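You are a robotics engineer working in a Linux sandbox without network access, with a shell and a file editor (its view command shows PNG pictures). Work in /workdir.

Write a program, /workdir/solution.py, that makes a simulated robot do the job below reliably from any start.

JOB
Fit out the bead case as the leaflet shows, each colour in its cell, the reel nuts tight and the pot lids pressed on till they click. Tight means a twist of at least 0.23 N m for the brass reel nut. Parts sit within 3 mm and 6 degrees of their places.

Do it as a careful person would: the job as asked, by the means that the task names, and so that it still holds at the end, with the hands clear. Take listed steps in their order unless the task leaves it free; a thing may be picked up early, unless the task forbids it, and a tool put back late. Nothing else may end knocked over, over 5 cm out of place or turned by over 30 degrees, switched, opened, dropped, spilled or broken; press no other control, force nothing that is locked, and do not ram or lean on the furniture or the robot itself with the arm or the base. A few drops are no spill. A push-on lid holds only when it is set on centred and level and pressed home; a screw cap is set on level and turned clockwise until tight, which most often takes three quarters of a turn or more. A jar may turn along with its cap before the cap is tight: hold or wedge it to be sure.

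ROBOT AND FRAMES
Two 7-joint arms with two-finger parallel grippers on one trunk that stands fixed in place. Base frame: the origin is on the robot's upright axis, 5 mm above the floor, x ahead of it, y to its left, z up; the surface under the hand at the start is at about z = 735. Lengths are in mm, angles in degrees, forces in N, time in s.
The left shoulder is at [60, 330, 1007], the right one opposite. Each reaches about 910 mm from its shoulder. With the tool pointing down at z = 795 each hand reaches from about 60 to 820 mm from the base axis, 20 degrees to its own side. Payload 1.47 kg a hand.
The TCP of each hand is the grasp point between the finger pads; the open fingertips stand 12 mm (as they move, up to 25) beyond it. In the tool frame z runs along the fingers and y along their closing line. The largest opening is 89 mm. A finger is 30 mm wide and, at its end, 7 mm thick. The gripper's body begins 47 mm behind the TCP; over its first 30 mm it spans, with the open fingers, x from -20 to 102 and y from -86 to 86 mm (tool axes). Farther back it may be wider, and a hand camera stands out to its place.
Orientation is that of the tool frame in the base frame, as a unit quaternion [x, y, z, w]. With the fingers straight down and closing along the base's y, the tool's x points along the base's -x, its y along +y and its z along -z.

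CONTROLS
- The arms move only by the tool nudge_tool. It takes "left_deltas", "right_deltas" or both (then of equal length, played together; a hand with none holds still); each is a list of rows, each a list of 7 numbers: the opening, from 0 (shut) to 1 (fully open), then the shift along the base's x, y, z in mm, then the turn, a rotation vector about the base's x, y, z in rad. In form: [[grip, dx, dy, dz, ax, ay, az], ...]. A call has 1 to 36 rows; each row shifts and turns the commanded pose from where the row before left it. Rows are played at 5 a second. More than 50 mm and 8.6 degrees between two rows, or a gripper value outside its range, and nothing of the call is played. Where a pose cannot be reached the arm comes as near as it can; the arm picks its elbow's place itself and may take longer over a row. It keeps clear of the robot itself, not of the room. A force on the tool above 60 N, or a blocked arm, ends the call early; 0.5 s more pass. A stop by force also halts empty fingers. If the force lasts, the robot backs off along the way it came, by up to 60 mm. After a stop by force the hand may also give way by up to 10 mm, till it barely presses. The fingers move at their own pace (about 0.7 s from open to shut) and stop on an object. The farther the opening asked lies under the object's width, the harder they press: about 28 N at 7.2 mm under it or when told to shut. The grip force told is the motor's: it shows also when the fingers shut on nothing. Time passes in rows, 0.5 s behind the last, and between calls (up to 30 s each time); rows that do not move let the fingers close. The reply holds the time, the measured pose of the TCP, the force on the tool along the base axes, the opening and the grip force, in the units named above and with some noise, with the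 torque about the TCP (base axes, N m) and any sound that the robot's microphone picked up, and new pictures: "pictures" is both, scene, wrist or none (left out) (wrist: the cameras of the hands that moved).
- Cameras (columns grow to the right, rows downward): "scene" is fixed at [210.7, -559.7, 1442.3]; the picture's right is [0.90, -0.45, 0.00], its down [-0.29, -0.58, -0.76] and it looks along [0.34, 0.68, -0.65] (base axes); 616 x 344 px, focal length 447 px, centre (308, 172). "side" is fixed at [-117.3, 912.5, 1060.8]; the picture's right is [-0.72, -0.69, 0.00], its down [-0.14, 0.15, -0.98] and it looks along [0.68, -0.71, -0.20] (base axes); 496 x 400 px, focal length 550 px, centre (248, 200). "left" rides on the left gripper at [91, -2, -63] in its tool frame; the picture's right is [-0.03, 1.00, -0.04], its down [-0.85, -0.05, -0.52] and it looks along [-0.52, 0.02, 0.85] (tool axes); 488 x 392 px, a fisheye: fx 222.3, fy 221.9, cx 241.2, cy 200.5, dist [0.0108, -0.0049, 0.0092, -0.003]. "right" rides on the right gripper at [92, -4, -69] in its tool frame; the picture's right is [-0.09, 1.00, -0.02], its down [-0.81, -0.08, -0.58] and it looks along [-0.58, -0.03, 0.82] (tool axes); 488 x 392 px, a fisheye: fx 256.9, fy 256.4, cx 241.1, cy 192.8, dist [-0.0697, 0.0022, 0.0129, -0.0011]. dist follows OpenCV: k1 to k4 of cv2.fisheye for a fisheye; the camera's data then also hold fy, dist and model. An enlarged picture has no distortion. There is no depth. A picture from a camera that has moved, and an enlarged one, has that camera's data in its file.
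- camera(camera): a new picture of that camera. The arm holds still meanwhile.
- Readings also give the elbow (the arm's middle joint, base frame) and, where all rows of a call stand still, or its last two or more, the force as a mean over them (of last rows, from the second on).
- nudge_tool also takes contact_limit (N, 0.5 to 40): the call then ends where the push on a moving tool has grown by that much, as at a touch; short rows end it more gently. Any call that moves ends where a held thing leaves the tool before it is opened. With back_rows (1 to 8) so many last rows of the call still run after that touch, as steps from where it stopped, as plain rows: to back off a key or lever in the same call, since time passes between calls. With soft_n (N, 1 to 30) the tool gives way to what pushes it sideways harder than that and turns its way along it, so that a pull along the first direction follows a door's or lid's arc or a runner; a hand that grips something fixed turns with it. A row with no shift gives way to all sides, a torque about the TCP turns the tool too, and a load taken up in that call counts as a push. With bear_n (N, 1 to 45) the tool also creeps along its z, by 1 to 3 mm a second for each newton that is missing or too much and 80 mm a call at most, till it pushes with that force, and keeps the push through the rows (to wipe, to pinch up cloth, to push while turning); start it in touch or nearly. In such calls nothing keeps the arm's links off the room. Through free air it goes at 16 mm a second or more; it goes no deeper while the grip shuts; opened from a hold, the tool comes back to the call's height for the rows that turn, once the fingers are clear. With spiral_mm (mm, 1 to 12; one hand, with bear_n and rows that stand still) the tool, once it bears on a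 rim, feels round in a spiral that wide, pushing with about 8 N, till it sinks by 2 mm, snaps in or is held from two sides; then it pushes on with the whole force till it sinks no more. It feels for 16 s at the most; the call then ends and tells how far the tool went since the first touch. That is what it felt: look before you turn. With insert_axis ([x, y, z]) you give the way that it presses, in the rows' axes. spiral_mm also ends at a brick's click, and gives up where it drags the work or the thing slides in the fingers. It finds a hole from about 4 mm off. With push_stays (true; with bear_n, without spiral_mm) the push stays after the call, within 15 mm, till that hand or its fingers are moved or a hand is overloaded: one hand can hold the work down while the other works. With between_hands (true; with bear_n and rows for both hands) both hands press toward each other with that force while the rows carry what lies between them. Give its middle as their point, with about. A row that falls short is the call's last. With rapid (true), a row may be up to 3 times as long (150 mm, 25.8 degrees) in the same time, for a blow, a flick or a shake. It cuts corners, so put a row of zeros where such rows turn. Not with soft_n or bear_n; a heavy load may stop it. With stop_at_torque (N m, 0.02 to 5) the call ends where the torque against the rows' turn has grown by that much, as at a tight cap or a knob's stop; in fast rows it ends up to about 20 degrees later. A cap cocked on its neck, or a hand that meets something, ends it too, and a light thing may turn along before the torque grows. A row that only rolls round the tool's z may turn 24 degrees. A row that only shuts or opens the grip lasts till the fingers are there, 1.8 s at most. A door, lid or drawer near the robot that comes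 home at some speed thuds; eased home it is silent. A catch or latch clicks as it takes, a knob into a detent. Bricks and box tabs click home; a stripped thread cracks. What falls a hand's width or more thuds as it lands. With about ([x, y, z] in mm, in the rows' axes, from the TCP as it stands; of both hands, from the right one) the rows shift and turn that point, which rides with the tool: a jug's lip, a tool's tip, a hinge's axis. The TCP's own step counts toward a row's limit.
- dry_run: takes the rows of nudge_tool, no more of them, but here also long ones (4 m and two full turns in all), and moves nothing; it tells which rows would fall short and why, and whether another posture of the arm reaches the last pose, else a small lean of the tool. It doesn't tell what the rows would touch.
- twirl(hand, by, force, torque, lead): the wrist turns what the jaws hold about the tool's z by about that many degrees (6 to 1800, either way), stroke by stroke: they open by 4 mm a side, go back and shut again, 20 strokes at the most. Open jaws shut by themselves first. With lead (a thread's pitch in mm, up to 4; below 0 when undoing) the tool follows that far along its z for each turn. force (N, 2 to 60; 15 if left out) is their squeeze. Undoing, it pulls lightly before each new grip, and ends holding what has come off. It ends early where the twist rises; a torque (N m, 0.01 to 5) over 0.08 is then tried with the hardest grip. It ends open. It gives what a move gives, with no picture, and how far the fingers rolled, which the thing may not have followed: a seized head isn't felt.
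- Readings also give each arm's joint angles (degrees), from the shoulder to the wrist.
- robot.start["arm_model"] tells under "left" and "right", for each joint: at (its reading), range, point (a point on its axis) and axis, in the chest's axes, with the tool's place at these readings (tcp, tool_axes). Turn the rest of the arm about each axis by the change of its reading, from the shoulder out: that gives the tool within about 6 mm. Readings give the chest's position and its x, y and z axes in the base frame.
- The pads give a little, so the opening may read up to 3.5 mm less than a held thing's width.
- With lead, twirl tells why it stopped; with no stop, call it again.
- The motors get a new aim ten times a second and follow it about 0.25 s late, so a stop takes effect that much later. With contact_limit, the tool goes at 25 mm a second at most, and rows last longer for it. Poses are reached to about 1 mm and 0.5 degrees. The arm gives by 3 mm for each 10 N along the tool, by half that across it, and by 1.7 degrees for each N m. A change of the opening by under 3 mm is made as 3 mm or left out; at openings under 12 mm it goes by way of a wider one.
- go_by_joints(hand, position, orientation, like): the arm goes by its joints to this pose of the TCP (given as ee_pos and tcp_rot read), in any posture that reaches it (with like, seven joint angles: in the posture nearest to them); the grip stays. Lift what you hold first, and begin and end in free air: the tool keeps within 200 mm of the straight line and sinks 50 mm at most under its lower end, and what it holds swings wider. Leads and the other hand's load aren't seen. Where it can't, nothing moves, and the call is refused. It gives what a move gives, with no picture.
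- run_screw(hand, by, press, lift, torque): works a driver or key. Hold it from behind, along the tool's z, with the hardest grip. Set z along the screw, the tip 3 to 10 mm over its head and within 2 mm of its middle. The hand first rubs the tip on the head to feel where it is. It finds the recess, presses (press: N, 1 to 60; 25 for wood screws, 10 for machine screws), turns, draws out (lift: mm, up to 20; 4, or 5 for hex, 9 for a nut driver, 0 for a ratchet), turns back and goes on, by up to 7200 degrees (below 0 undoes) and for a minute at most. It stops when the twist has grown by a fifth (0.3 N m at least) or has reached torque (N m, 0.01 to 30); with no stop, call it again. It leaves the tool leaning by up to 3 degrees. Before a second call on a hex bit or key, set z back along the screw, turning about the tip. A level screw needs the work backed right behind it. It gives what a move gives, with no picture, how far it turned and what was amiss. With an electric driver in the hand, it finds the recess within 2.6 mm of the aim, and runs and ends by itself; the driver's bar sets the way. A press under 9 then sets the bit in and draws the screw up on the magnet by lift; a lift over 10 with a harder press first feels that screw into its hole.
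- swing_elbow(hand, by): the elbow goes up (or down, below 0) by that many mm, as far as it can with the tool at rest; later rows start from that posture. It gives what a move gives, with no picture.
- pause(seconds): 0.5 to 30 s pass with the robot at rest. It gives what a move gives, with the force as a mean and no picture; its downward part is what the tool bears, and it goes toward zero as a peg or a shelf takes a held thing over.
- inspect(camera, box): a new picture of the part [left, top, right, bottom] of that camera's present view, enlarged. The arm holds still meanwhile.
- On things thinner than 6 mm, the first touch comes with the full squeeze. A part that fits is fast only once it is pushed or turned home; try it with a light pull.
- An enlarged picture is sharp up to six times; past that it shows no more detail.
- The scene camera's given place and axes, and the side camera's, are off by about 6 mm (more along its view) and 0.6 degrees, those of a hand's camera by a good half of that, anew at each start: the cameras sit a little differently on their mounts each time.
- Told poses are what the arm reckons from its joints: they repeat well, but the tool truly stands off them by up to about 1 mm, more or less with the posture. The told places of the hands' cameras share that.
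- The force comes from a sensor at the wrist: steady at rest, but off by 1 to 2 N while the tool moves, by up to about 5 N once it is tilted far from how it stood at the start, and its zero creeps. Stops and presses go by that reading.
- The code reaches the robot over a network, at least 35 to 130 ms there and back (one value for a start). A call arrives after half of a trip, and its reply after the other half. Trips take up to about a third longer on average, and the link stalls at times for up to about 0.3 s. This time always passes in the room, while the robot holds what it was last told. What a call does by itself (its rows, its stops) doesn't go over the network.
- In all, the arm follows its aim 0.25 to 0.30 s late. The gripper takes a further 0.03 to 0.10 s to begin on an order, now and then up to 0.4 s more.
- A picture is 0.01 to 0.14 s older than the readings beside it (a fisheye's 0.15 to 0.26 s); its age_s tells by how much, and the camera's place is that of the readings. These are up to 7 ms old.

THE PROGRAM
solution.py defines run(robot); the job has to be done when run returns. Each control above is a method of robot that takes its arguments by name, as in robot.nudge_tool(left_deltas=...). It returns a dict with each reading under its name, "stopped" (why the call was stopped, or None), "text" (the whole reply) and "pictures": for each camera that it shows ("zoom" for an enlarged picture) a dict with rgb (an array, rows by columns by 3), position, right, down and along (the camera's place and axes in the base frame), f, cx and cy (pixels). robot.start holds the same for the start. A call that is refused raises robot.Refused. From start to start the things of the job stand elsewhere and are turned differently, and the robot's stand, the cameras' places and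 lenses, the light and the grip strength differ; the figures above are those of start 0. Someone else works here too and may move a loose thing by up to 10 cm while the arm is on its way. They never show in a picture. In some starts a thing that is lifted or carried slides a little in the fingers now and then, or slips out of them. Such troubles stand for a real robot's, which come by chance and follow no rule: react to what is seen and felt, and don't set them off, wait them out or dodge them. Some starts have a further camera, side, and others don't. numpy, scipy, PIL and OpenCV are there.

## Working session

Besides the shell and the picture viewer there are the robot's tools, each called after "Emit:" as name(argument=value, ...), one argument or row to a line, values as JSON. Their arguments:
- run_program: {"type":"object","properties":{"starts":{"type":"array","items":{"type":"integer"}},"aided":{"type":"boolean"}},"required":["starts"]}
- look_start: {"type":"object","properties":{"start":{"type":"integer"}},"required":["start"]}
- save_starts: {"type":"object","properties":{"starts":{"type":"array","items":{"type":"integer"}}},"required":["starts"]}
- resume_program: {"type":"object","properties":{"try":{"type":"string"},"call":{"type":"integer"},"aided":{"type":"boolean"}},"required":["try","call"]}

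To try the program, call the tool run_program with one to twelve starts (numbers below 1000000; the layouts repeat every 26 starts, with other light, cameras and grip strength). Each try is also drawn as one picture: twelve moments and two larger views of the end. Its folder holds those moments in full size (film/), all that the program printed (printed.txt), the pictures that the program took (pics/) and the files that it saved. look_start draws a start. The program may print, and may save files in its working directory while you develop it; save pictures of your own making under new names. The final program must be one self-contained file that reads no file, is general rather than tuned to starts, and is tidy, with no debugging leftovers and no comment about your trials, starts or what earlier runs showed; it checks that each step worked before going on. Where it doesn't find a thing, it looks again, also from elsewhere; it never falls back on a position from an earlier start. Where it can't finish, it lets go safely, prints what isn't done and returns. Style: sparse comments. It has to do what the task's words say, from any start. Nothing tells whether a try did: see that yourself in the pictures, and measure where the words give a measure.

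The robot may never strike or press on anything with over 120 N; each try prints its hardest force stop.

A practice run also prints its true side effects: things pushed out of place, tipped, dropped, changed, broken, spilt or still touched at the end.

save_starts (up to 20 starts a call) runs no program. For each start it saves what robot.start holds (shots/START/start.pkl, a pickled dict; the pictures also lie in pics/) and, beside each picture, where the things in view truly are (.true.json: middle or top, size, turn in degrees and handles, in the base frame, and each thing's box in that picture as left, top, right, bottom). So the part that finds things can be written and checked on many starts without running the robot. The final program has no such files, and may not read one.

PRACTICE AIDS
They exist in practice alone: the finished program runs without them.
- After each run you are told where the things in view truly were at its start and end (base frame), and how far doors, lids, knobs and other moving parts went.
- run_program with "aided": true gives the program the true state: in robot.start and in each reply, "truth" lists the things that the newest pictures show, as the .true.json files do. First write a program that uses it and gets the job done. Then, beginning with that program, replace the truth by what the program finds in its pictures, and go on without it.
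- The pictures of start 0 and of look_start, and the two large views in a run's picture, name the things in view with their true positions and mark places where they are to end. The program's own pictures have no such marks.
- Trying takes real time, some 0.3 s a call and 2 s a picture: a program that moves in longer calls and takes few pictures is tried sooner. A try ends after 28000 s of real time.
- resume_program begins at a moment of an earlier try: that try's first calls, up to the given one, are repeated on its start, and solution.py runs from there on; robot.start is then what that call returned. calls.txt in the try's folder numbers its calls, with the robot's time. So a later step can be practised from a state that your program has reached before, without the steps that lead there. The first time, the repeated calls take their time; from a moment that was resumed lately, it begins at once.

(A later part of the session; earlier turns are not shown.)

Emit:
run_program(
  starts=[12,13,14,15,16,17,18,19,20,21,22,23],
)

```text
start 12: the program ran to its end; ended at 2595 s after 1711 calls; force stops 0; side effects: none; picture: runs/039_start12/film.png
truly, at the start (base frame, mm): oak bead case middle [518.0, -133.0, 777.0], turned -112.0 degrees; long divider middle [655.0, -154.0, 769.0], turned -102.0 degrees; short divider middle [605.0, -311.0, 769.0], turned 174.0 degrees; short divider middle [600.0, -356.0, 769.0], turned 174.0 degrees; short divider middle [595.0, -402.0, 769.0], turned 174.0 degrees; blue bead pot middle [708.0, 183.0, 777.0], turned -129.0 degrees; orange bead pot middle [523.0, -501.0, 777.0], turned 170.0 degrees; yellow bead pot middle [623.0, 59.0, 777.0], turned 5.0 degrees; purple bead pot middle [530.0,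 249.0, 777.0], turned 37.0 degrees; red bead pot middle [344.0, -310.0, 777.0], turned 39.0 degrees; green bead pot middle [449.0, 79.0, 777.0], turned 11.0 degrees; teal cord reel middle [801.0, 131.0, 766.0], turned -72.0 degrees; pink cord reel middle [780.0, 50.0, 766.0], turned 172.0 degrees; white pot lid middle [441.0, 273.0, 753.0], turned -6.0 degrees; white pot lid middle [530.0, 163.0, 753.0], turned 4.0 degrees; white pot lid middle [377.0, -103.0, 753.0], turned 68.0 degrees
truly, at the end (base frame, mm): oak bead case middle [516.0, -134.0, 777.0], turned -113.0 degrees; long divider middle [516.0, -134.0, 771.0], turned -113.0 degrees; short divider middle [540.0, -76.0, 771.0], turned 157.0 degrees; short divider middle [516.0, -134.0, 771.0], turned 157.0 degrees; short divider middle [492.0, -192.0, 771.0], turned 157.0 degrees; blue bead pot middle [474.0, -150.0, 784.0], turned 177.0 degrees; orange bead pot middle [557.0, -116.0, 784.0], turned -122.0 degrees; yellow bead pot middle [533.0, -175.0, 784.0], turned 28.0 degrees; purple bead pot middle [523.0, -34.0, 784.0], turned -15.0 degrees; red bead pot middle [498.0, -93.0, 784.0], turned 61.0 degrees; green bead pot middle [580.0, -58.0, 784.0], turned -26.0 degrees; teal cord reel middle [450.0, -209.0, 773.0], turned -154.0 degrees; pink cord reel middle [508.0, -233.0, 773.0], turned 106.0 degrees; white pot lid middle [498.0, -93.0, 812.0], turned -58.0 degrees; white pot lid middle [610.0, 140.0, 753.0], turned -2.0 degrees; white pot lid middle [533.0, -175.0, 811.0], turned 61.0 degrees
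Setback: the pictures of the case do not agree
Setback: the pictures of the case do not agree
Setback: no reel for this place is to be seen
Setback: no nut for this place is to be seen
Setback: no pot for this place is to be seen
Setback: no pot for this place is to be seen
Setback: no pot for this place is to be seen
Setback: no lid for this place is to be seen
Setback: no lid for this place is to be seen
Setback: the fingers do not get at the lid
Setback: the fingers do not get at the lid
Setback: no lid for this place is to be seen
Setback: the fingers found nothing to press on
Setback: the case is not where it was
Setback: the fingers do not get at the lid
Not done: lid in front cell 2, lid in front cell 1
t 2595.3 calls 1711

start 13: the program ran to its end; ended at 1721 s after 1217 calls; force stops 0; side effects: none; picture: runs/039_start13/film.png
truly, at the start (base frame, mm): oak bead case middle [613.0, 130.0, 764.0], turned 100.0 degrees; long divider middle [756.0, 119.0, 752.0], turned -95.0 degrees; short divider middle [743.0, -111.0, 757.0], turned -175.0 degrees; short divider middle [747.0, -151.0, 757.0], turned -175.0 degrees; short divider middle [750.0, -191.0, 757.0], turned -175.0 degrees; orange bead pot middle [604.0, -132.0, 764.0], turned 20.0 degrees; purple bead pot middle [895.0, 362.0, 764.0], turned -61.0 degrees; yellow bead pot middle [534.0, 292.0, 764.0], turned 141.0 degrees; red bead pot middle [477.0, 278.0, 764.0], turned 26.0 degrees; green bead pot middle [794.0, 390.0, 764.0], turned 98.0 degrees; blue bead pot middle [523.0, 43.0, 764.0], turned -67.0 degrees; teal cord reel middle [735.0, 405.0, 754.0], turned 179.0 degrees; pink cord reel middle [543.0, -170.0, 754.0], turned -14.0 degrees; white pot lid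 middle [807.0, 462.0, 743.0], turned -80.0 degrees; white pot lid middle [620.0, 354.0, 743.0], turned -118.0 degrees; white pot lid middle [520.0, 449.0, 743.0], turned 103.0 degrees
truly, at the end (base frame, mm): oak bead case middle [613.0, 129.0, 764.0], turned 101.0 degrees; long divider middle [613.0, 129.0, 759.0], turned -79.0 degrees; short divider middle [623.0, 75.0, 759.0], turned -169.0 degrees; short divider middle [613.0, 130.0, 759.0], turned -169.0 degrees; short divider middle [603.0, 184.0, 759.0], turned -169.0 degrees; orange bead pot middle [600.0, 42.0, 770.0], turned 91.0 degrees; purple bead pot middle [590.0, 96.0, 770.0], turned -111.0 degrees; yellow bead pot middle [581.0, 152.0, 770.0], turned 92.0 degrees; red bead pot middle [655.0, 53.0, 770.0], turned 82.0 degrees; green bead pot middle [646.0, 107.0, 770.0], turned 66.0 degrees; blue bead pot middle [634.0, 162.0, 770.0], turned -102.0 degrees; teal cord reel middle [625.0, 217.0, 761.0], turned 175.0 degrees; pink cord reel middle [570.0, 206.0, 761.0], turned -19.0 degrees; white pot lid middle [655.0, 53.0, 794.0], turned -129.0 degrees; white pot lid middle [581.0, 152.0, 794.0], turned -157.0 degrees; white pot lid middle [634.0, 162.0, 794.0], turned 53.0 degrees
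Setback: the long divider has slipped out of the fingers
Setback: the lid has slipped out of the fingers
The bead case is fitted out.
t 1720.8 calls 1217

start 14: the program ran to its end; ended at 1499 s after 1080 calls; force stops 0; side effects: none; picture: runs/039_start14/film.png
truly, at the start (base frame, mm): oak bead case middle [508.0, 83.0, 775.0], turned 83.0 degrees; long divider middle [673.0, 138.0, 767.0], turned -81.0 degrees; short divider middle [669.0, -79.0, 767.0], turned -166.0 degrees; short divider middle [680.0, -121.0, 767.0], turned -166.0 degrees; short divider middle [690.0, -164.0, 767.0], turned -166.0 degrees; purple bead pot middle [554.0, 420.0, 775.0], turned 86.0 degrees; green bead pot middle [462.0, 520.0, 775.0], turned 97.0 degrees; yellow bead pot middle [736.0, 201.0, 775.0], turned -99.0 degrees; orange bead pot middle [440.0, 263.0, 775.0], turned -12.0 degrees; red bead pot middle [443.0, -245.0, 775.0], turned 132.0 degrees; blue bead pot middle [761.0, -32.0, 775.0], turned -81.0 degrees; teal cord reel middle [718.0, 456.0, 764.0], turned 178.0 degrees; pink cord reel middle [642.0, 383.0, 764.0], turned 121.0 degrees; white pot lid middle [525.0, -107.0, 752.0], turned -134.0 degrees; white pot lid middle [394.0, 352.0, 752.0], turned -63.0 degrees; white pot lid middle [463.0, 355.0, 752.0], turned 123.0 degrees
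truly, at the end (base frame, mm): oak bead case middle [509.0, 85.0, 775.0], turned 83.0 degrees; long divider middle [509.0, 85.0, 769.0], turned -97.0 degrees; short divider middle [502.0, 24.0, 769.0], turned 173.0 degrees; short divider middle [509.0, 85.0, 769.0], turned 173.0 degrees; short divider middle [516.0, 145.0, 769.0], turned 173.0 degrees; purple bead pot middle [469.0, -2.0, 782.0], turned -10.0 degrees; green bead pot middle [475.0, 58.0, 782.0], turned -2.0 degrees; yellow bead pot middle [482.0, 118.0, 782.0], turned -120.0 degrees; orange bead pot middle [528.0, -8.0, 782.0], turned 56.0 degrees; red bead pot middle [535.0, 52.0, 782.0], turned 155.0 degrees; blue bead pot middle [542.0, 111.0, 782.0], turned -148.0 degrees; teal cord reel middle [548.0, 171.0, 771.0], turned 143.0 degrees; pink cord reel middle [489.0, 178.0, 771.0], turned 99.0 degrees; white pot lid middle [482.0, 118.0, 807.0], turned -109.0 degrees; white pot lid middle [535.0, 52.0, 807.0], turned -115.0 degrees; white pot lid middle [542.0, 111.0, 807.0], turned 42.0 degrees
Setback: the pot is not where it was
Setback: the lid has shifted in the fingers
The bead case is fitted out.
t 1498.7 calls 1080

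start 15: the program ran to its end; ended at 608 s after 351 calls; force stops 0; side effects: case long is still touched; picture: runs/039_start15/film.png
truly, at the start (base frame, mm): oak bead case middle [504.0, 6.0, 773.0], turned -84.0 degrees; long divider middle [710.0, 6.0, 760.0], turned -127.0 degrees; short divider middle [528.0, -225.0, 765.0], turned -152.0 degrees; short divider middle [548.0, -263.0, 765.0], turned -152.0 degrees; short divider middle [567.0, -301.0, 765.0], turned -152.0 degrees; orange bead pot middle [468.0, 261.0, 772.0], turned -19.0 degrees; purple bead pot middle [560.0, 285.0, 772.0], turned -97.0 degrees; yellow bead pot middle [734.0, 199.0, 772.0], turned -31.0 degrees; red bead pot middle [655.0, -340.0, 772.0], turned 124.0 degrees; green bead pot middle [477.0, 350.0, 772.0], turned -162.0 degrees; blue bead pot middle [519.0, 196.0, 772.0], turned -143.0 degrees; teal cord reel middle [374.0, -118.0, 762.0], turned -141.0 degrees; pink cord reel middle [557.0, 379.0, 762.0], turned 56.0 degrees; white pot lid middle [649.0, 363.0, 750.0], turned 7.0 degrees; white pot lid middle [649.0, 274.0, 750.0], turned 91.0 degrees; white pot lid middle [425.0, 432.0, 750.0], turned -117.0 degrees
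truly, at the end (base frame, mm): oak bead case middle [504.0, 6.0, 773.0], turned -84.0 degrees; long divider middle [710.0, -283.0, 796.0], turned 139.0 degrees; short divider middle [528.0, -225.0, 765.0], turned -152.0 degrees; short divider middle [548.0, -263.0, 765.0], turned -152.0 degrees; short divider middle [567.0, -301.0, 765.0], turned -152.0 degrees; orange bead pot middle [468.0, 261.0, 772.0], turned -19.0 degrees; purple bead pot middle [560.0, 285.0, 772.0], turned -97.0 degrees; yellow bead pot middle [734.0, 199.0, 772.0], turned -31.0 degrees; red bead pot middle [655.0, -340.0, 772.0], turned 124.0 degrees; green bead pot middle [477.0, 350.0, 772.0], turned -162.0 degrees; blue bead pot middle [519.0, 196.0, 772.0], turned -143.0 degrees; teal cord reel middle [374.0, -118.0, 762.0], turned -141.0 degrees; pink cord reel middle [557.0, 379.0, 762.0], turned 56.0 degrees; white pot lid middle [649.0, 363.0, 750.0], turned 7.0 degrees; white pot lid middle [649.0, 274.0, 750.0], turned 91.0 degrees; white pot lid middle [425.0, 432.0, 750.0], turned -117.0 degrees
Setback: the fingers do not get at the long divider
Setback: the long divider is not where it was
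Setback: the long divider is not where it was
Setback: the long divider has shifted in the fingers
Setback: the long divider is not where it was
Setback: the long divider has shifted in the fingers
Setback: the long divider has shifted in the fingers
Setback: there is no free place for the long divider
Setback: there is no free place for the long divider
Setback: there is no free place for the long divider
Not done: long divider, short divider 1, short divider 2, short divider 3, reel in back cell 4, reel in front cell 4, nut in back cell 4, nut in front cell 4, pot in back cell 3, pot in back cell 2, pot in back cell 1, pot in front cell 3, pot in front cell 2, pot in front cell 1, lid in back cell 3, lid in back cell 2, lid in back cell 1, lid in front cell 3, lid in front cell 2, lid in front cell 1
t 607.8 calls 351

start 16: the program ran to its end; ended at 1781 s after 1249 calls; force stops 0; side effects: none; picture: runs/039_start16/film.png
truly, at the start (base frame, mm): oak bead case middle [599.0, -5.0, 778.0], turned -83.0 degrees; long divider middle [730.0, -64.0, 770.0], turned -96.0 degrees; short divider middle [669.0, -244.0, 770.0], turned 177.0 degrees; short divider middle [686.0, -288.0, 770.0], turned 177.0 degrees; short divider middle [669.0, -331.0, 770.0], turned 177.0 degrees; green bead pot middle [759.0, 135.0, 777.0], turned -96.0 degrees; red bead pot middle [675.0, 245.0, 777.0], turned 123.0 degrees; yellow bead pot middle [501.0, -135.0, 777.0], turned 158.0 degrees; orange bead pot middle [801.0, 6.0, 777.0], turned 33.0 degrees; blue bead pot middle [461.0, 175.0, 777.0], turned -136.0 degrees; purple bead pot middle [601.0, 407.0, 777.0], turned -45.0 degrees; teal cord reel middle [428.0, -144.0, 767.0], turned -120.0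 degrees; pink cord reel middle [856.0, 267.0, 767.0], turned 8.0 degrees; white pot lid middle [522.0, 380.0, 755.0], turned 55.0 degrees; white pot lid middle [563.0, 285.0, 755.0], turned -14.0 degrees; white pot lid middle [484.0, 295.0, 755.0], turned 59.0 degrees
truly, at the end (base frame, mm): oak bead case middle [599.0, -3.0, 778.0], turned -82.0 degrees; long divider middle [599.0, -3.0, 772.0], turned -82.0 degrees; short divider middle [590.0, 56.0, 772.0], turned -172.0 degrees; short divider middle [599.0, -3.0, 772.0], turned -172.0 degrees; short divider middle [608.0, -63.0, 772.0], turned -172.0 degrees; green bead pot middle [616.0, 90.0, 785.0], turned -162.0 degrees; red bead pot middle [624.0, 31.0, 785.0], turned 86.0 degrees; yellow bead pot middle [633.0, -29.0, 785.0], turned -179.0 degrees; orange bead pot middle [556.0, 81.0, 785.0], turned 26.0 degrees; blue bead pot middle [565.0, 22.0, 785.0], turned -158.0 degrees; purple bead pot middle [574.0, -38.0, 785.0], turned -97.0 degrees; teal cord reel middle [582.0, -97.0, 774.0], turned -142.0 degrees; pink cord reel middle [641.0, -88.0, 774.0], turned -13.0 degrees; white pot lid middle [565.0, 22.0, 810.0], turned 19.0 degrees; white pot lid middle [624.0, 31.0, 810.0], turned -50.0 degrees; white pot lid middle [616.0, 90.0, 810.0], turned 21.0 degrees
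Setback: the pictures of the case do not agree
Setback: the pictures of the case do not agree
The bead case is fitted out.
t 1780.9 calls 1249

start 17: the program ran to its end; ended at 1642 s after 1098 calls; force stops 0; side effects: none; picture: runs/039_start17/film.png
truly, at the start (base frame, mm): oak bead case middle [602.0, -44.0, 759.0], turned -110.0 degrees; long divider middle [762.0, -71.0, 747.0], turned -95.0 degrees; short divider middle [671.0, -279.0, 752.0], turned 175.0 degrees; short divider middle [667.0, -321.0, 752.0], turned 175.0 degrees; short divider middle [663.0, -363.0, 752.0], turned 175.0 degrees; green bead pot middle [499.0, 7.0, 759.0], turned -94.0 degrees; red bead pot middle [449.0, -200.0, 759.0], turned -177.0 degrees; yellow bead pot middle [615.0, 177.0, 759.0], turned 7.0 degrees; orange bead pot middle [705.0, 317.0, 759.0], turned 109.0 degrees; blue bead pot middle [811.0, 222.0, 759.0], turned -15.0 degrees; purple bead pot middle [561.0, -256.0, 759.0], turned -96.0 degrees; teal cord reel middle [625.0, 334.0, 749.0], turned 37.0 degrees; pink cord reel middle [743.0, 200.0, 749.0], turned 11.0 degrees; white pot lid middle [750.0, -242.0, 737.0], turned -41.0 degrees; white pot lid middle [888.0, 204.0, 737.0], turned -22.0 degrees; white pot lid middle [636.0, 257.0, 737.0], turned 165.0 degrees
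truly, at the end (base frame, mm): oak bead case middle [601.0, -45.0, 759.0], turned -110.0 degrees; long divider middle [601.0, -45.0, 753.0], turned -110.0 degrees; short divider middle [621.0, 10.0, 754.0], turned 160.0 degrees; short divider middle [601.0, -45.0, 754.0], turned 160.0 degrees; short divider middle [580.0, -99.0, 754.0], turned 160.0 degrees; green bead pot middle [658.0, 28.0, 765.0], turned -143.0 degrees; red bead pot middle [638.0, -28.0, 765.0], turned 160.0 degrees; yellow bead pot middle [618.0, -82.0, 765.0], turned -59.0 degrees; orange bead pot middle [604.0, 47.0, 765.0], turned 38.0 degrees; blue bead pot middle [584.0, -7.0, 765.0], turned -65.0 degrees; purple bead pot middle [564.0, -62.0, 765.0], turned -80.0 degrees; teal cord reel middle [544.0, -117.0, 755.0], turned 3.0 degrees; pink cord reel middle [598.0, -136.0, 755.0], turned 2.0 degrees; white pot lid middle [638.0, -28.0, 790.0], turned -52.0 degrees; white pot lid middle [604.0, 47.0, 790.0], turned -42.0 degrees; white pot lid middle [658.0, 28.0, 790.0], turned 127.0 degrees
The bead case is fitted out.
t 1641.9 calls 1098

start 18: the program ran to its end; ended at 1428 s after 1012 calls; force stops 0; side effects: none; picture: runs/039_start18/film.png
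truly, at the start (base frame, mm): oak bead case middle [553.0, 218.0, 767.0], turned -86.0 degrees; long divider middle [699.0, 304.0, 759.0], turned -111.0 degrees; short divider middle [638.0, 36.0, 759.0], turned 172.0 degrees; short divider middle [632.0, -8.0, 759.0], turned 172.0 degrees; short divider middle [626.0, -52.0, 759.0], turned 172.0 degrees; orange bead pot middle [532.0, 418.0, 766.0], turned 29.0 degrees; green bead pot middle [358.0, 364.0, 766.0], turned -157.0 degrees; yellow bead pot middle [461.0, -104.0, 766.0], turned 5.0 degrees; blue bead pot middle [439.0, 580.0, 766.0], turned -85.0 degrees; purple bead pot middle [522.0, 593.0, 766.0], turned -135.0 degrees; red bead pot middle [418.0, 376.0, 766.0], turned -46.0 degrees; pink cord reel middle [459.0, 5.0, 756.0], turned 120.0 degrees; teal cord reel middle [511.0, 505.0, 756.0], turned -163.0 degrees; white pot lid middle [320.0, 555.0, 744.0], turned -15.0 degrees; white pot lid middle [802.0, 491.0, 744.0], turned -132.0 degrees; white pot lid middle [683.0, 132.0, 744.0], turned -142.0 degrees
truly, at the end (base frame, mm): oak bead case middle [553.0, 219.0, 767.0], turned -86.0 degrees; long divider middle [553.0, 219.0, 761.0], turned 94.0 degrees; short divider middle [549.0, 280.0, 761.0], turned -176.0 degrees; short divider middle [553.0, 219.0, 761.0], turned -176.0 degrees; short divider middle [557.0, 157.0, 761.0], turned -176.0 degrees; orange bead pot middle [576.0, 314.0, 774.0], turned -28.0 degrees; green bead pot middle [581.0, 252.0, 774.0], turned 141.0 degrees; yellow bead pot middle [584.0, 191.0, 774.0], turned -21.0 degrees; blue bead pot middle [516.0, 307.0, 774.0], turned -66.0 degrees; purple bead pot middle [521.0, 248.0, 774.0], turned 153.0 degrees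; red bead pot middle [525.0, 186.0, 774.0], turned -92.0 degrees; pink cord reel middle [528.0, 125.0, 763.0], turned 124.0 degrees; teal cord reel middle [589.0, 130.0, 763.0], turned 65.0 degrees; white pot lid middle [521.0, 248.0, 800.0], turned 18.0 degrees; white pot lid middle [516.0, 307.0, 800.0], turned -97.0 degrees; white pot lid middle [584.0, 191.0, 800.0], turned -78.0 degrees
The bead case is fitted out.
t 1427.9 calls 1012

start 19: the program ran to its end; ended at 625 s after 381 calls; force stops 0; side effects: none; picture: runs/039_start19/film.png
truly, at the start (base frame, mm): oak bead case middle [516.0, 203.0, 765.0], turned -78.0 degrees; long divider middle [630.0, 210.0, 757.0], turned -81.0 degrees; short divider middle [618.0, 66.0, 752.0], turned -175.0 degrees; short divider middle [612.0, -4.0, 757.0], turned 1.0 degrees; short divider middle [612.0, -48.0, 757.0], turned -180.0 degrees; red bead pot middle [782.0, -88.0, 765.0], turned 162.0 degrees; purple bead pot middle [366.0, 219.0, 765.0], turned -69.0 degrees; yellow bead pot middle [656.0, 365.0, 765.0], turned 45.0 degrees; orange bead pot middle [417.0, 424.0, 765.0], turned -82.0 degrees; green bead pot middle [584.0, 436.0, 765.0], turned -77.0 degrees; blue bead pot middle [596.0, 576.0, 765.0], turned -55.0 degrees; teal cord reel middle [396.0, -112.0, 754.0], turned 48.0 degrees; pink cord reel middle [647.0, 518.0, 754.0], turned 8.0 degrees; white pot lid middle [304.0, 513.0, 742.0], turned -135.0 degrees; white pot lid middle [326.0, 434.0, 742.0], turned -33.0 degrees; white pot lid middle [320.0, 344.0, 742.0], turned -56.0 degrees
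truly, at the end (base frame, mm): oak bead case middle [516.0, 202.0, 765.0], turned -78.0 degrees; long divider middle [516.0, 202.0, 759.0], turned -78.0 degrees; short divider middle [618.0, 66.0, 752.0], turned -175.0 degrees; short divider middle [612.0, -4.0, 757.0], turned 1.0 degrees; short divider middle [612.0, -48.0, 757.0], turned -180.0 degrees; red bead pot middle [782.0, -88.0, 765.0], turned 162.0 degrees; purple bead pot middle [366.0, 219.0, 765.0], turned -69.0 degrees; yellow bead pot middle [656.0, 365.0, 765.0], turned 45.0 degrees; orange bead pot middle [417.0, 424.0, 765.0], turned -82.0 degrees; green bead pot middle [584.0, 436.0, 765.0], turned -77.0 degrees; blue bead pot middle [596.0, 576.0, 765.0], turned -55.0 degrees; teal cord reel middle [396.0, -112.0, 754.0], turned 48.0 degrees; pink cord reel middle [647.0, 518.0, 754.0], turned 8.0 degrees; white pot lid middle [304.0, 513.0, 742.0], turned -135.0 degrees; white pot lid middle [326.0, 434.0, 742.0], turned -33.0 degrees; white pot lid middle [320.0, 344.0, 742.0], turned -56.0 degrees
Setback: the fingers do not get at the short divider
Setback: the fingers do not get at the short divider
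Setback: the fingers do not get at the short divider
Setback: the fingers do not get at the short divider
Setback: the fingers do not get at the short divider
Setback: the fingers do not get at the short divider
Setback: the fingers do not get at the short divider
Setback: the fingers do not get at the short divider
Not done: short divider 1, short divider 2, short divider 3, reel in back cell 4, reel in front cell 4, nut in back cell 4, nut in front cell 4, pot in back cell 3, pot in back cell 2, pot in back cell 1, pot in front cell 3, pot in front cell 2, pot in front cell 1, lid in back cell 3, lid in back cell 2, lid in back cell 1, lid in front cell 3, lid in front cell 2, lid in front cell 1
t 624.6 calls 381

start 20: the program ran to its end; ended at 2077 s after 1403 calls; force stops 0; side effects: none; picture: runs/039_start20/film.png
truly, at the start (base frame, mm): oak bead case middle [527.0, -37.0, 776.0], turned -68.0 degrees; long divider middle [685.0, 12.0, 764.0], turned -89.0 degrees; short divider middle [677.0, -210.0, 769.0], turned -138.0 degrees; short divider middle [705.0, -240.0, 769.0], turned -138.0 degrees; short divider middle [732.0, -270.0, 769.0], turned -138.0 degrees; orange bead pot middle [550.0, 409.0, 776.0], turned 86.0 degrees; purple bead pot middle [607.0, -372.0, 776.0], turned -119.0 degrees; yellow bead pot middle [427.0, -186.0, 776.0], turned 19.0 degrees; red bead pot middle [450.0, 324.0, 776.0], turned -1.0 degrees; green bead pot middle [665.0, 405.0, 776.0], turned -45.0 degrees; blue bead pot middle [668.0, 182.0, 776.0], turned 4.0 degrees; teal cord reel middle [678.0, 283.0, 766.0], turned -113.0 degrees; pink cord reel middle [438.0, 238.0, 766.0], turned -168.0 degrees; white pot lid middle [414.0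, -51.0, 755.0], turned -151.0 degrees; white pot lid middle [343.0, 148.0, 755.0], turned -44.0 degrees; white pot lid middle [491.0, 190.0, 755.0], turned 46.0 degrees
truly, at the end (base frame, mm): oak bead case middle [525.0, -39.0, 776.0], turned -69.0 degrees; long divider middle [526.0, -39.0, 771.0], turned -69.0 degrees; short divider middle [506.0, 13.0, 771.0], turned -159.0 degrees; short divider middle [526.0, -39.0, 771.0], turned -159.0 degrees; short divider middle [545.0, -91.0, 771.0], turned -159.0 degrees; orange bead pot middle [521.0, 50.0, 782.0], turned 32.0 degrees; purple bead pot middle [541.0, -2.0, 782.0], turned -40.0 degrees; yellow bead pot middle [562.0, -56.0, 782.0], turned 100.0 degrees; red bead pot middle [471.0, 28.0, 782.0], turned -116.0 degrees; green bead pot middle [489.0, -24.0, 782.0], turned -70.0 degrees; blue bead pot middle [510.0, -76.0, 782.0], turned -5.0 degrees; teal cord reel middle [530.0, -127.0, 773.0], turned 180.0 degrees; pink cord reel middle [582.0, -108.0, 773.0], turned -130.0 degrees; white pot lid middle [562.0, -56.0, 806.0], turned -175.0 degrees; white pot lid middle [489.0, -24.0, 806.0], turned 21.0 degrees; white pot lid middle [521.0, 50.0, 806.0], turned 37.0 degrees
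Setback: the fingers do not get at the long divider
Setback: the fingers do not get at the long divider
Setback: the fingers do not get at the long divider
Setback: the fingers do not get at the long divider
Setback: the fingers do not get at the long divider
Setback: the fingers do not get at the long divider
Setback: the pot is not where it was
The bead case is fitted out.
t 2077.3 calls 1403

start 21: the program ran to its end; ended at 1533 s after 1114 calls; force stops 0; side effects: none; picture: runs/039_start21/film.png
truly, at the start (base frame, mm): oak bead case middle [531.0, 119.0, 776.0], turned -75.0 degrees; long divider middle [634.0, 160.0, 768.0], turned -76.0 degrees; short divider middle [684.0, -35.0, 768.0], turned 170.0 degrees; short divider middle [676.0, -79.0, 768.0], turned 170.0 degrees; short divider middle [668.0, -123.0, 768.0], turned 170.0 degrees; orange bead pot middle [701.0, 315.0, 776.0], turned 158.0 degrees; purple bead pot middle [369.0, 133.0, 776.0], turned 140.0 degrees; yellow bead pot middle [466.0, 403.0, 776.0], turned -70.0 degrees; red bead pot middle [650.0, 372.0, 776.0], turned 56.0 degrees; green bead pot middle [317.0, 282.0, 776.0], turned -80.0 degrees; blue bead pot middle [668.0, -229.0, 776.0], turned -131.0 degrees; teal cord reel middle [353.0, 426.0, 765.0], turned 11.0 degrees; pink cord reel middle [709.0, 168.0, 765.0], turned 48.0 degrees; white pot lid middle [273.0, 440.0, 753.0], turned 16.0 degrees; white pot lid middle [702.0, 251.0, 753.0], turned 171.0 degrees; white pot lid middle [568.0, 496.0, 753.0], turned 160.0 degrees
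truly, at the end (base frame, mm): oak bead case middle [530.0, 118.0, 776.0], turned -75.0 degrees; long divider middle [530.0, 118.0, 770.0], turned -76.0 degrees; short divider middle [515.0, 178.0, 770.0], turned -165.0 degrees; short divider middle [530.0, 118.0, 770.0], turned -165.0 degrees; short divider middle [545.0, 58.0, 770.0], turned -166.0 degrees; orange bead pot middle [537.0, 216.0, 783.0], turned 158.0 degrees; purple bead pot middle [551.0, 156.0, 783.0], turned 124.0 degrees; yellow bead pot middle [568.0, 95.0, 783.0], turned -116.0 degrees; red bead pot middle [478.0, 200.0, 783.0], turned 11.0 degrees; green bead pot middle [493.0, 140.0, 783.0], turned -81.0 degrees; blue bead pot middle [507.0, 80.0, 783.0], turned -86.0 degrees; teal cord reel middle [524.0, 20.0, 773.0], turned -5.0 degrees; pink cord reel middle [583.0, 36.0, 773.0], turned 78.0 degrees; white pot lid middle [493.0, 140.0, 809.0], turned -44.0 degrees; white pot lid middle [551.0, 156.0, 809.0], turned -175.0 degrees; white pot lid middle [537.0, 216.0, 809.0], turned 160.0 degrees
The bead case is fitted out.
t 1532.7 calls 1114

start 22: the program ran to its end; ended at 406 s after 222 calls; force stops 0; side effects: none; picture: runs/039_start22/film.png
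truly, at the start (base frame, mm): oak bead case middle [524.0, 70.0, 762.0], turned 89.0 degrees; long divider middle [655.0, 90.0, 754.0], turned -90.0 degrees; short divider middle [635.0, -90.0, 749.0], turned -175.0 degrees; short divider middle [647.0, -154.0, 754.0], turned -172.0 degrees; short divider middle [653.0, -196.0, 754.0], turned -172.0 degrees; orange bead pot middle [489.0, 314.0, 761.0], turned -36.0 degrees; purple bead pot middle [406.0, 493.0, 761.0], turned -165.0 degrees; yellow bead pot middle [661.0, 474.0, 761.0], turned -173.0 degrees; red bead pot middle [641.0, 376.0, 761.0], turned -156.0 degrees; blue bead pot middle [618.0, 265.0, 761.0], turned -173.0 degrees; green bead pot middle [742.0, 20.0, 761.0], turned -58.0 degrees; pink cord reel middle [435.0, -127.0, 751.0], turned -51.0 degrees; teal cord reel middle [517.0, -267.0, 751.0], turned 155.0 degrees; white pot lid middle [421.0, 306.0, 740.0], turned -14.0 degrees; white pot lid middle [595.0, 470.0, 740.0], turned 32.0 degrees; white pot lid middle [389.0, 128.0, 740.0], turned -132.0 degrees
truly, at the end (base frame, mm): oak bead case middle [524.0, 70.0, 762.0], turned 89.0 degrees; long divider middle [525.0, 70.0, 756.0], turned -91.0 degrees; short divider middle [635.0, -90.0, 749.0], turned -175.0 degrees; short divider middle [647.0, -154.0, 754.0], turned -172.0 degrees; short divider middle [653.0, -196.0, 754.0], turned -172.0 degrees; orange bead pot middle [489.0, 314.0, 761.0], turned -36.0 degrees; purple bead pot middle [406.0, 493.0, 761.0], turned -165.0 degrees; yellow bead pot middle [661.0, 474.0, 761.0], turned -173.0 degrees; red bead pot middle [641.0, 376.0, 761.0], turned -156.0 degrees; blue bead pot middle [618.0, 265.0, 761.0], turned -173.0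 degrees; green bead pot middle [742.0, 20.0, 761.0], turned -58.0 degrees; pink cord reel middle [435.0, -127.0, 751.0], turned -51.0 degrees; teal cord reel middle [517.0, -267.0, 751.0], turned 155.0 degrees; white pot lid middle [421.0, 306.0, 740.0], turned -14.0 degrees; white pot lid middle [595.0, 470.0, 740.0], turned 32.0 degrees; white pot lid middle [389.0, 128.0, 740.0], turned -132.0 degrees
Setback: the fingers found nothing to press on
Setback: the fingers found nothing to press on
Setback: the fingers found nothing to press on
Setback: the fingers found nothing to press on
Setback: the fingers found nothing to press on
Setback: the fingers found nothing to press on
Setback: the fingers found nothing to press on
Setback: the fingers found nothing to press on
Not done: long divider, short divider 1, short divider 2, short divider 3, reel in back cell 4, reel in front cell 4, nut in back cell 4, nut in front cell 4, pot in back cell 3, pot in back cell 2, pot in back cell 1, pot in front cell 3, pot in front cell 2, pot in front cell 1, lid in back cell 3, lid in back cell 2, lid in back cell 1, lid in front cell 3, lid in front cell 2, lid in front cell 1
t 405.8 calls 222

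start 23: the program ran to its end; ended at 1964 s after 1373 calls; force stops 0; side effects: none; picture: runs/039_start23/film.png
truly, at the start (base frame, mm): oak bead case middle [633.0, -1.0, 762.0], turned -67.0 degrees; long divider middle [809.0, 61.0, 754.0], turned -73.0 degrees; short divider middle [748.0, -132.0, 754.0], turned -161.0 degrees; short divider middle [762.0, -173.0, 754.0], turned -161.0 degrees; short divider middle [775.0, -214.0, 754.0], turned -161.0 degrees; orange bead pot middle [537.0, 296.0, 761.0], turned -44.0 degrees; purple bead pot middle [597.0, 371.0, 761.0], turned 1.0 degrees; yellow bead pot middle [459.0, 319.0, 761.0], turned -96.0 degrees; red bead pot middle [788.0, -305.0, 761.0], turned -151.0 degrees; blue bead pot middle [660.0, 433.0, 761.0], turned -72.0 degrees; green bead pot middle [586.0, -315.0, 761.0], turned -99.0 degrees; pink cord reel middle [699.0, 347.0, 751.0], turned -134.0 degrees; teal cord reel middle [474.0, 53.0, 751.0], turned -175.0 degrees; white pot lid middle [444.0, 426.0, 739.0], turned -87.0 degrees; white pot lid middle [704.0, 224.0, 739.0], turned 99.0 degrees; white pot lid middle [762.0, 346.0, 739.0], turned -5.0 degrees
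truly, at the end (base frame, mm): oak bead case middle [633.0, -2.0, 762.0], turned -67.0 degrees; long divider middle [633.0, -1.0, 756.0], turned -67.0 degrees; short divider middle [609.0, 54.0, 756.0], turned -157.0 degrees; short divider middle [632.0, -2.0, 756.0], turned -157.0 degrees; short divider middle [656.0, -57.0, 756.0], turned -157.0 degrees; orange bead pot middle [625.0, 93.0, 768.0], turned -81.0 degrees; purple bead pot middle [648.0, 37.0, 768.0], turned -37.0 degrees; yellow bead pot middle [671.0, -17.0, 768.0], turned -133.0 degrees; red bead pot middle [570.0, 69.0, 768.0], turned -82.0 degrees; blue bead pot middle [594.0, 15.0, 768.0], turned -109.0 degrees; green bead pot middle [616.0, -41.0, 768.0], turned -31.0 degrees; pink cord reel middle [640.0, -95.0, 758.0], turned -157.0 degrees; teal cord reel middle [694.0, -72.0, 758.0], turned 162.0 degrees; white pot lid middle [570.0, 69.0, 794.0], turned -124.0 degrees; white pot lid middle [648.0, 37.0, 794.0], turned 92.0 degrees; white pot lid middle [625.0, 93.0, 794.0], turned -27.0 degrees
Setback: the fingers do not get at the long divider
Setback: the fingers do not get at the long divider
Setback: the fingers do not get at the long divider
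Setback: the short divider is not where it was
Setback: the pot is not where it was
The bead case is fitted out.
t 1963.6 calls 1373
```

```bash
cd /workdir && wc -l src/*.py && cat src/a_base.py src/b_hand.py
```

```text
  136 src/a_base.py
  192 src/b_hand.py
  101 src/c_edges.py
  116 src/c_shapes.py
  168 src/d_find.py
   70 src/e_leaflet.py
  220 src/f_bench.py
  180 src/g_plan.py
  550 src/h_job.py
 1733 total
"""Fits out the bead case: dividers, reels, nuts, pots and lids, in the leaflet's order.

Lengths are in mm and angles in degrees. Part sizes are nominal; the set's true scale is measured on the case.
"""
from contextlib import suppress
from copy import copy

import cv2
import numpy as np
from scipy import ndimage
from scipy.optimize import linear_sum_assignment
from scipy.spatial import cKDTree
from scipy.spatial.transform import Rotation

CASE_HALF, WALL, RIM, FLOOR, PITCH, POST_TIP = np.array([120.1, 63.45]), 8.7, 36.4, 7., 56.7, 53.9
RADIUS = {'reel': 22., 'nut': 11., 'pot': 22., 'lid': 22.9}
HALF_LENGTH = {'long divider': 114.7, 'short divider': 58.}
HEIGHT = {'case': RIM, 'reel': 33.4, 'nut': 12., 'pot': 52.8, 'lid': 10.7, 'long divider': 29.4, 'short divider': 29.4}
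BEADS_TOP, THICKNESS, LID_SINK, NUT_SINK, THREAD_PITCH = 42.6, 3.7, 6.4, 6.6, 1.
WIDTH = {'long divider': THICKNESS, 'short divider': THICKNESS, 'reel': 43., 'nut': 22., 'pot': 44., 'lid': 45.6}
ROLLING, BRASS_HUE = ('reel', 'nut', 'pot'), 42
CELLS = PITCH * np.array([[x, y] for y in (0.5, -0.5) for x in (1.5, 0.5, -0.5, -1.5)])
UP = np.array([0., 0., 1.])
norm = np.linalg.norm


class Trouble(Exception):
    """A step did not work; it may be tried again."""


class Lost(Trouble):
    """A thing is not where it was last seen."""


class Blocked(Lost):
    """A part can't be gripped where it lies."""

    def __init__(self, part):
        super().__init__(f'the fingers do not get at the {part.kind}')
        self.part = part


class Misfit(Trouble):
    """A part has been put in, but does not sit right."""


def rz(angle):
    c, s = np.cos(np.radians(angle)), np.sin(np.radians(angle))
    return np.array([[c, -s, 0], [s, c, 0], [0, 0, 1]])


def spin(vector):
    return Rotation.from_rotvec(vector, degrees=True).as_matrix()


def turn_between(a, b):
    return Rotation.from_matrix(b @ a.T).as_rotvec(degrees=True)


def wrap(angle, period=360):
    return (angle + period / 2) % period - period / 2


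def bearing(v):
    return np.degrees(np.arctan2(v[1], v[0]))


def flat(v):
    return np.asarray(v, float) * [1, 1, 0]


def tool(heading, lean=0):
    """Tool axes with the camera side toward heading and the fingers leaning that way from straight down."""
    return rz(heading) @ spin([0, -lean, 0]) @ np.diag([1., -1, -1])


def attitude(axes):
    return bearing([-axes[1, 1], axes[0, 1]]), np.degrees(np.arctan2(axes[2, 0], -axes[2, 2]))


def circle(count):
    a = np.linspace(0, 2 * np.pi, count, endpoint=False)
    return np.c_[np.cos(a), np.sin(a), 0 * a]


def corners(*ranges):
    return np.stack(np.meshgrid(*ranges, indexing='ij'), -1).reshape(-1, len(ranges)).astype(float)


def fingertip(opening):
    """How far the fingertips stand beyond the TCP."""
    return float(np.interp(opening, [4, 20, 30, 44, 50, 60, 70, 80, 89], [25, 25.4, 25.1, 23.8, 23, 21.3, 18.9, 15.8, 12.4]))


def touching(point, axes):
    """Where the TCP is when the shut fingers rest on a point."""
    return point - axes @ [-13 * (axes[2, 0] > 0.05), 0, fingertip(0)]


class View:
    """An enlarged picture with its camera's place."""

    def __init__(self, picture, hand):
        self.rgb = picture['rgb']
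        u, _, vt = np.linalg.svd([picture['right'], picture['down'], picture['along']])
        self.told = np.array(picture['position'], float), u @ vt
        self.f, self.centre = picture['f'], np.array([picture['cx'], picture['cy']]) - 0.5
        pixels = self.rgb[::4, ::4].reshape(-1, 3)
        self.palest = np.median(pixels[pixels.min(1) >= 0.65 * np.percentile(pixels.min(1), 90)], axis=0) + 1
        self.hand, self.tool = hand, (hand.pos, hand.axes, hand.opening)
        self.correct(hand.mount)

    @property
    def white(self):
        return self.palest if self.hand.tint is None else self.palest.mean() * self.hand.tint

    def correct(self, mount):
        pos, axes = self.told
        self.pos, self.axes = pos + mount[:3] @ axes, spin(mount[3:]).T @ axes

    def project(self, points):
        v = (points - self.pos) @ self.axes.T
        return self.centre + self.f * v[..., :2] / np.maximum(v[..., 2:], 1e-3)

    def ray(self, pixels):
        x = (pixels - self.centre) / self.f
        return np.concatenate([x, np.ones_like(x[..., :1])], -1) @ self.axes

    def on_level(self, pixels, z):
        d = self.ray(pixels)
        return self.pos + d * ((z - self.pos[2]) / d[..., 2])[..., None]

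    def sample(self, pixels, image=None):
        image = self.rgb.astype(np.float32) if image is None else image
        grid = np.clip(pixels, -9, 9999).astype(np.float32).reshape(-1, pixels.shape[-2], 2)
        return cv2.remap(image, grid, None, cv2.INTER_LINEAR).reshape(pixels.shape[:-1] + image.shape[2:])


STILL = np.zeros(3), np.zeros(3)
STRETCH = 20


class Hand:
    OPEN = 89.
    JOINT_STIFFNESS = np.array([1500, 1500, 1000, 1000, 1000, 800, 800]) * 1e3

    def __init__(self, robot, name):
        self.robot, self.name = robot, name
        self.side = 1 if name == 'left' else -1
        self.model, self.lens = robot.start['arm_model'][name], robot.start['pictures'][name]
        self.shoulder = np.add(robot.start['chest position'], self.model['point'][0])
        self.mount, self.tint = np.zeros(6), None
        self.load, self.load_width, self.hold, self.parked = None, 0, None, False
        self.tare, self.snapped = np.zeros(6), False
        self.read(robot.start)
        self.aim, self.jaw = (self.pos, self.axes), self.opening
        self.lens_pos = (self.lens['position'] - self.pos) @ self.axes
        self.lens_axes = np.array([self.lens[k] for k in ('right', 'down', 'along')]) @ self.axes

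    def read(self, reply):
        def get(key):
            return np.array(reply[f'{self.name}_{key}'], float)
        self.pos, self.axes = get('ee_pos'), Rotation.from_quat(get('tcp_rot')).as_matrix()
        self.force = get('mean force' if f'{self.name}_mean force' in reply else 'ft_force') - self.tare[:3]
        self.torque, self.opening, self.joints = get('wrist_torque') - self.tare[3:], float(get('opening')), get('joint angles')
        self.stopped = reply.get('stopped') or ''
        self.snapped |= any('heard' in line and 'snap' in line for line in reply.get('text', '').splitlines())
        if self.load and ('left the tool' in self.stopped or self.opening < self.load_width - 2.5):
            part, self.load, self.aim = self.load, None, (self.pos, self.axes)
            raise Lost(f'the {part.kind} has slipped out of the fingers')

    def play(self, steps, **options):
        """Plays rows of (shift, turn in degrees) with the jaws as last set; False if they were stopped."""
        self.parked = False
        for i in range(0, len(steps), 36):
            rows = [[float(v) for v in (np.clip(self.jaw / self.OPEN, 0, 1), *shift, *np.radians(turn))]
                    for shift, turn in steps[i:i + 36]]
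            self.read(self.robot.nudge_tool(**{f'{self.name}_deltas': rows}, **options))
            if self.stopped:
                self.aim = self.pos, self.axes
                return False
            for shift, turn in steps[i:i + 36]:
                self.aim = self.aim[0] + shift, spin(turn) @ self.aim[1]
        return True

    def rest(self, rows=2):
        self.play([STILL] * rows)

    def jaws(self, opening):
        self.jaw = opening
        self.rest(1)

    def lean(self):
        """How far the tool leans while its load stands upright."""
        return attitude(self.hold[1].T)[1]

    def twist(self, pos, heading):
        return wrap(heading - bearing(pos - self.shoulder))

    def slack(self, pos, axes):
        """How much farther out than this pose the arm reaches with ease; at a stretch it reaches STRETCH more."""
        wrist = (pos - self.shoulder) @ axes - [0, 0, 247]
        return 622 - np.hypot(wrist[2], norm(wrist[:2]) - 76)

    def within_reach(self, pos, axes):
        outward = flat(pos - 247 * axes[:, 2] - self.shoulder)
        return pos + min(self.slack(pos, axes), 0) * outward / norm(outward), axes

    def give(self):
        """How far the tool gives, along each base axis, for each newton that pushes it up."""
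        points = np.array(self.model['point'] + [self.model['tcp']], float)
        axes = np.array(self.model['axis'], float)
        for i, angle in enumerate(self.joints - self.model['at']):
            turn = spin(angle * axes[i])
            points[i:], axes[i:] = points[i] + (points[i:] - points[i]) @ turn.T, axes[i:] @ turn.T
        levers = np.cross(axes, points[-1] - points[:-1])
        return levers[:, 2] / self.JOINT_STIFFNESS @ levers + 0.3 * UP

    def path(self, pos, axes, start):
        """Poses along a straight move that eases in and out and keeps the last joint off its dead zone."""
        pos0, axes0 = start
        sweep = self.twist(pos, attitude(axes)[0]) - self.twist(pos0, attitude(axes0)[0])
        sweep += wrap(bearing(pos - self.shoulder) - bearing(pos0 - self.shoulder))
        tilt = turn_between(axes0, rz(-sweep) @ axes)
        rows = max(norm(pos - pos0) / 42, np.hypot(sweep, norm(tilt)) / 8.3)
        shares = np.cumsum([0.5] + [1.] * int(rows) + [0.5, 0.2] if rows > 0.1 else [1])
        return [(pos0 + t * (pos - pos0), rz(t * sweep) @ spin(t * tilt) @ axes0) for t in shares / shares[-1]]

    def go(self, pos, axes, via=()):
        """Moves through free air and makes sure that the tool has arrived."""
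        pos = np.array(pos, float)
        for _ in range(3):
            poses = [self.aim]
            for pose in [*via, (pos, axes)]:
                poses += self.path(*pose, poses[-1])
            if not self.play([(b[0] - a[0], turn_between(a[1], b[1])) for a, b in zip(poses, poses[1:])] + [STILL] * 2):
                raise Trouble(f'the {self.name} hand was stopped on its way')
            via, miss, skew = (), self.pos - pos, turn_between(axes, self.axes)
            if norm(miss) < 2.5 and norm(skew) < 1.2:
                self.aim = pos + 0.3 * miss, spin(0.3 * skew) @ axes
                self.tare, self.force = self.tare + [*self.force, *0.3 * self.torque], 0 * UP
                return
            self.rest()
            self.aim = self.pos, self.axes
        raise Trouble(f'the {self.name} hand does not reach its aim')

    def shift(self, by, pace, **options):
        """A straight move at pace mm a row; False if it was stopped."""
        count = int(norm(by) / pace) + 1
        return self.play([(by / count, STILL[1])] * count, **options)

    def feel(self, pos, pace=2, limit=2.5):
        """Creeps to pos; False if it met something on the way."""
        return self.shift(pos - self.aim[0], pace, contact_limit=limit)

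    def ease(self, pos, axes):
        """Sinks the last bit to a pose in small steps, steering out what the joints' friction leaves of an error."""
        for count in range(7):
            miss, skew = pos - self.pos, turn_between(self.axes, axes)
            if count > 1 and norm(miss[:2]) < 0.25 and abs(skew[2]) < 0.2 and norm(skew) < 0.5:
                break
            self.play([(0.8 * flat(miss) + np.clip(miss[2] / 3, -2, 0) * UP, 0.6 * skew)])

    def lower(self, z, force):
        """Sinks to the height z, giving way sideways; False if that force doesn't get the tool there."""
        for _ in range(25):
            if self.pos[2] < z + 0.6 or self.force[2] > force:
                break
            if self.stopped or self.force[2] > 1.2:
                down = 4 * self.give() if self.force[2] > 1.2 else 1.5 * UP
                self.play([(np.clip(0.3 * flat(self.force), -0.7, 0.7) - down, STILL[1])])
            else:
                self.shift((z - self.pos[2]) * UP, 2, contact_limit=2.5)
        return self.pos[2] < z + 0.6

    def roll(self, angle, pace, rise=0, **options):
        count = int(abs(angle) / pace) + 1
        return self.play([(rise / count * UP, -angle / count * self.aim[1][:, 2])] * count, **options)

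    def bear(self, force):
        """From a touch, presses straight down till the force is reached or something snaps home."""
        give, start, loaded, snapped = self.give(), self.pos, 0, self.snapped
        self.rest()
        while self.force[2] < force and start[2] - self.pos[2] < 20 and loaded < 2 * force + 30 and self.snapped == snapped:
            step = float(np.clip(force + 1 - self.force[2], 2, 6))
            sideways = np.clip(flat(0.7 * (start - self.pos) + 0.2 * self.force), -1, 1)
            if not self.play([(sideways - step * give, STILL[1])]):
                break
            loaded += step

    def let_up(self):
        for _ in range(3):
            if self.force[2] > 1:
                self.play([(self.force[2] / 2 * self.give(), STILL[1])] * 2)

    def point(self, direction):
        """Turns the tool on the spot, the shortest way, till the fingers point in that direction."""
        axis = np.cross(self.aim[1][:, 2], direction)
        angle = np.degrees(np.arctan2(norm(axis), self.aim[1][:, 2] @ direction))
        count = int(angle / 6) + 1
        self.play([(STILL[0], angle / count * axis / (norm(axis) + 1e-9))] * count + [STILL] * 2)

    def park(self):
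        """Goes out of the way and, by the joints, into an easy posture."""
        pos, axes = np.array([330., 560. * self.side, 1030.]), tool(40 * self.side)
        if self.pos[2] < 1050:
            with suppress(Trouble):
                self.go(pos + 40 * UP, axes)
        try:
            self.read(self.robot.go_by_joints(hand=self.name, position=pos.tolist(), like=[-40., -20., 0., 135., 0., 65., 0.],
                                              orientation=Rotation.from_matrix(axes).as_quat().tolist()))
        except self.robot.Refused:
            self.go(pos, axes)
        self.aim, self.parked = (self.pos, self.axes), True

    def look(self, points):
        """An enlarged picture from this hand's camera that takes in the points."""
        lens = self.lens
        v = ((points - self.pos) @ self.axes - self.lens_pos) @ self.lens_axes.T
        off_axis = norm(v[:, :2], axis=1) + 1e-9
        angle = np.minimum(np.arctan2(off_axis, v[:, 2]), 1.2)
        radius = angle * np.polyval([*lens['dist'][::-1], 1], angle ** 2)
        size = np.array(lens['rgb'].shape[1::-1])
        pixels = np.clip([lens['cx'], lens['cy']] + v[:, :2] * (radius / off_axis)[:, None] * [lens['f'], lens['fy']], 0, size)
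        half = np.clip(np.ptp(pixels, axis=0).max() / 2, 25, size.min() / 2)
        middle = np.clip((pixels.min(0) + pixels.max(0)) / 2, half, size - half)
        box = np.round([*(middle - half), *(middle + half)]).astype(int).tolist()
        return View(self.robot.inspect(camera=self.name, box=box)['pictures']['zoom'], self)
```

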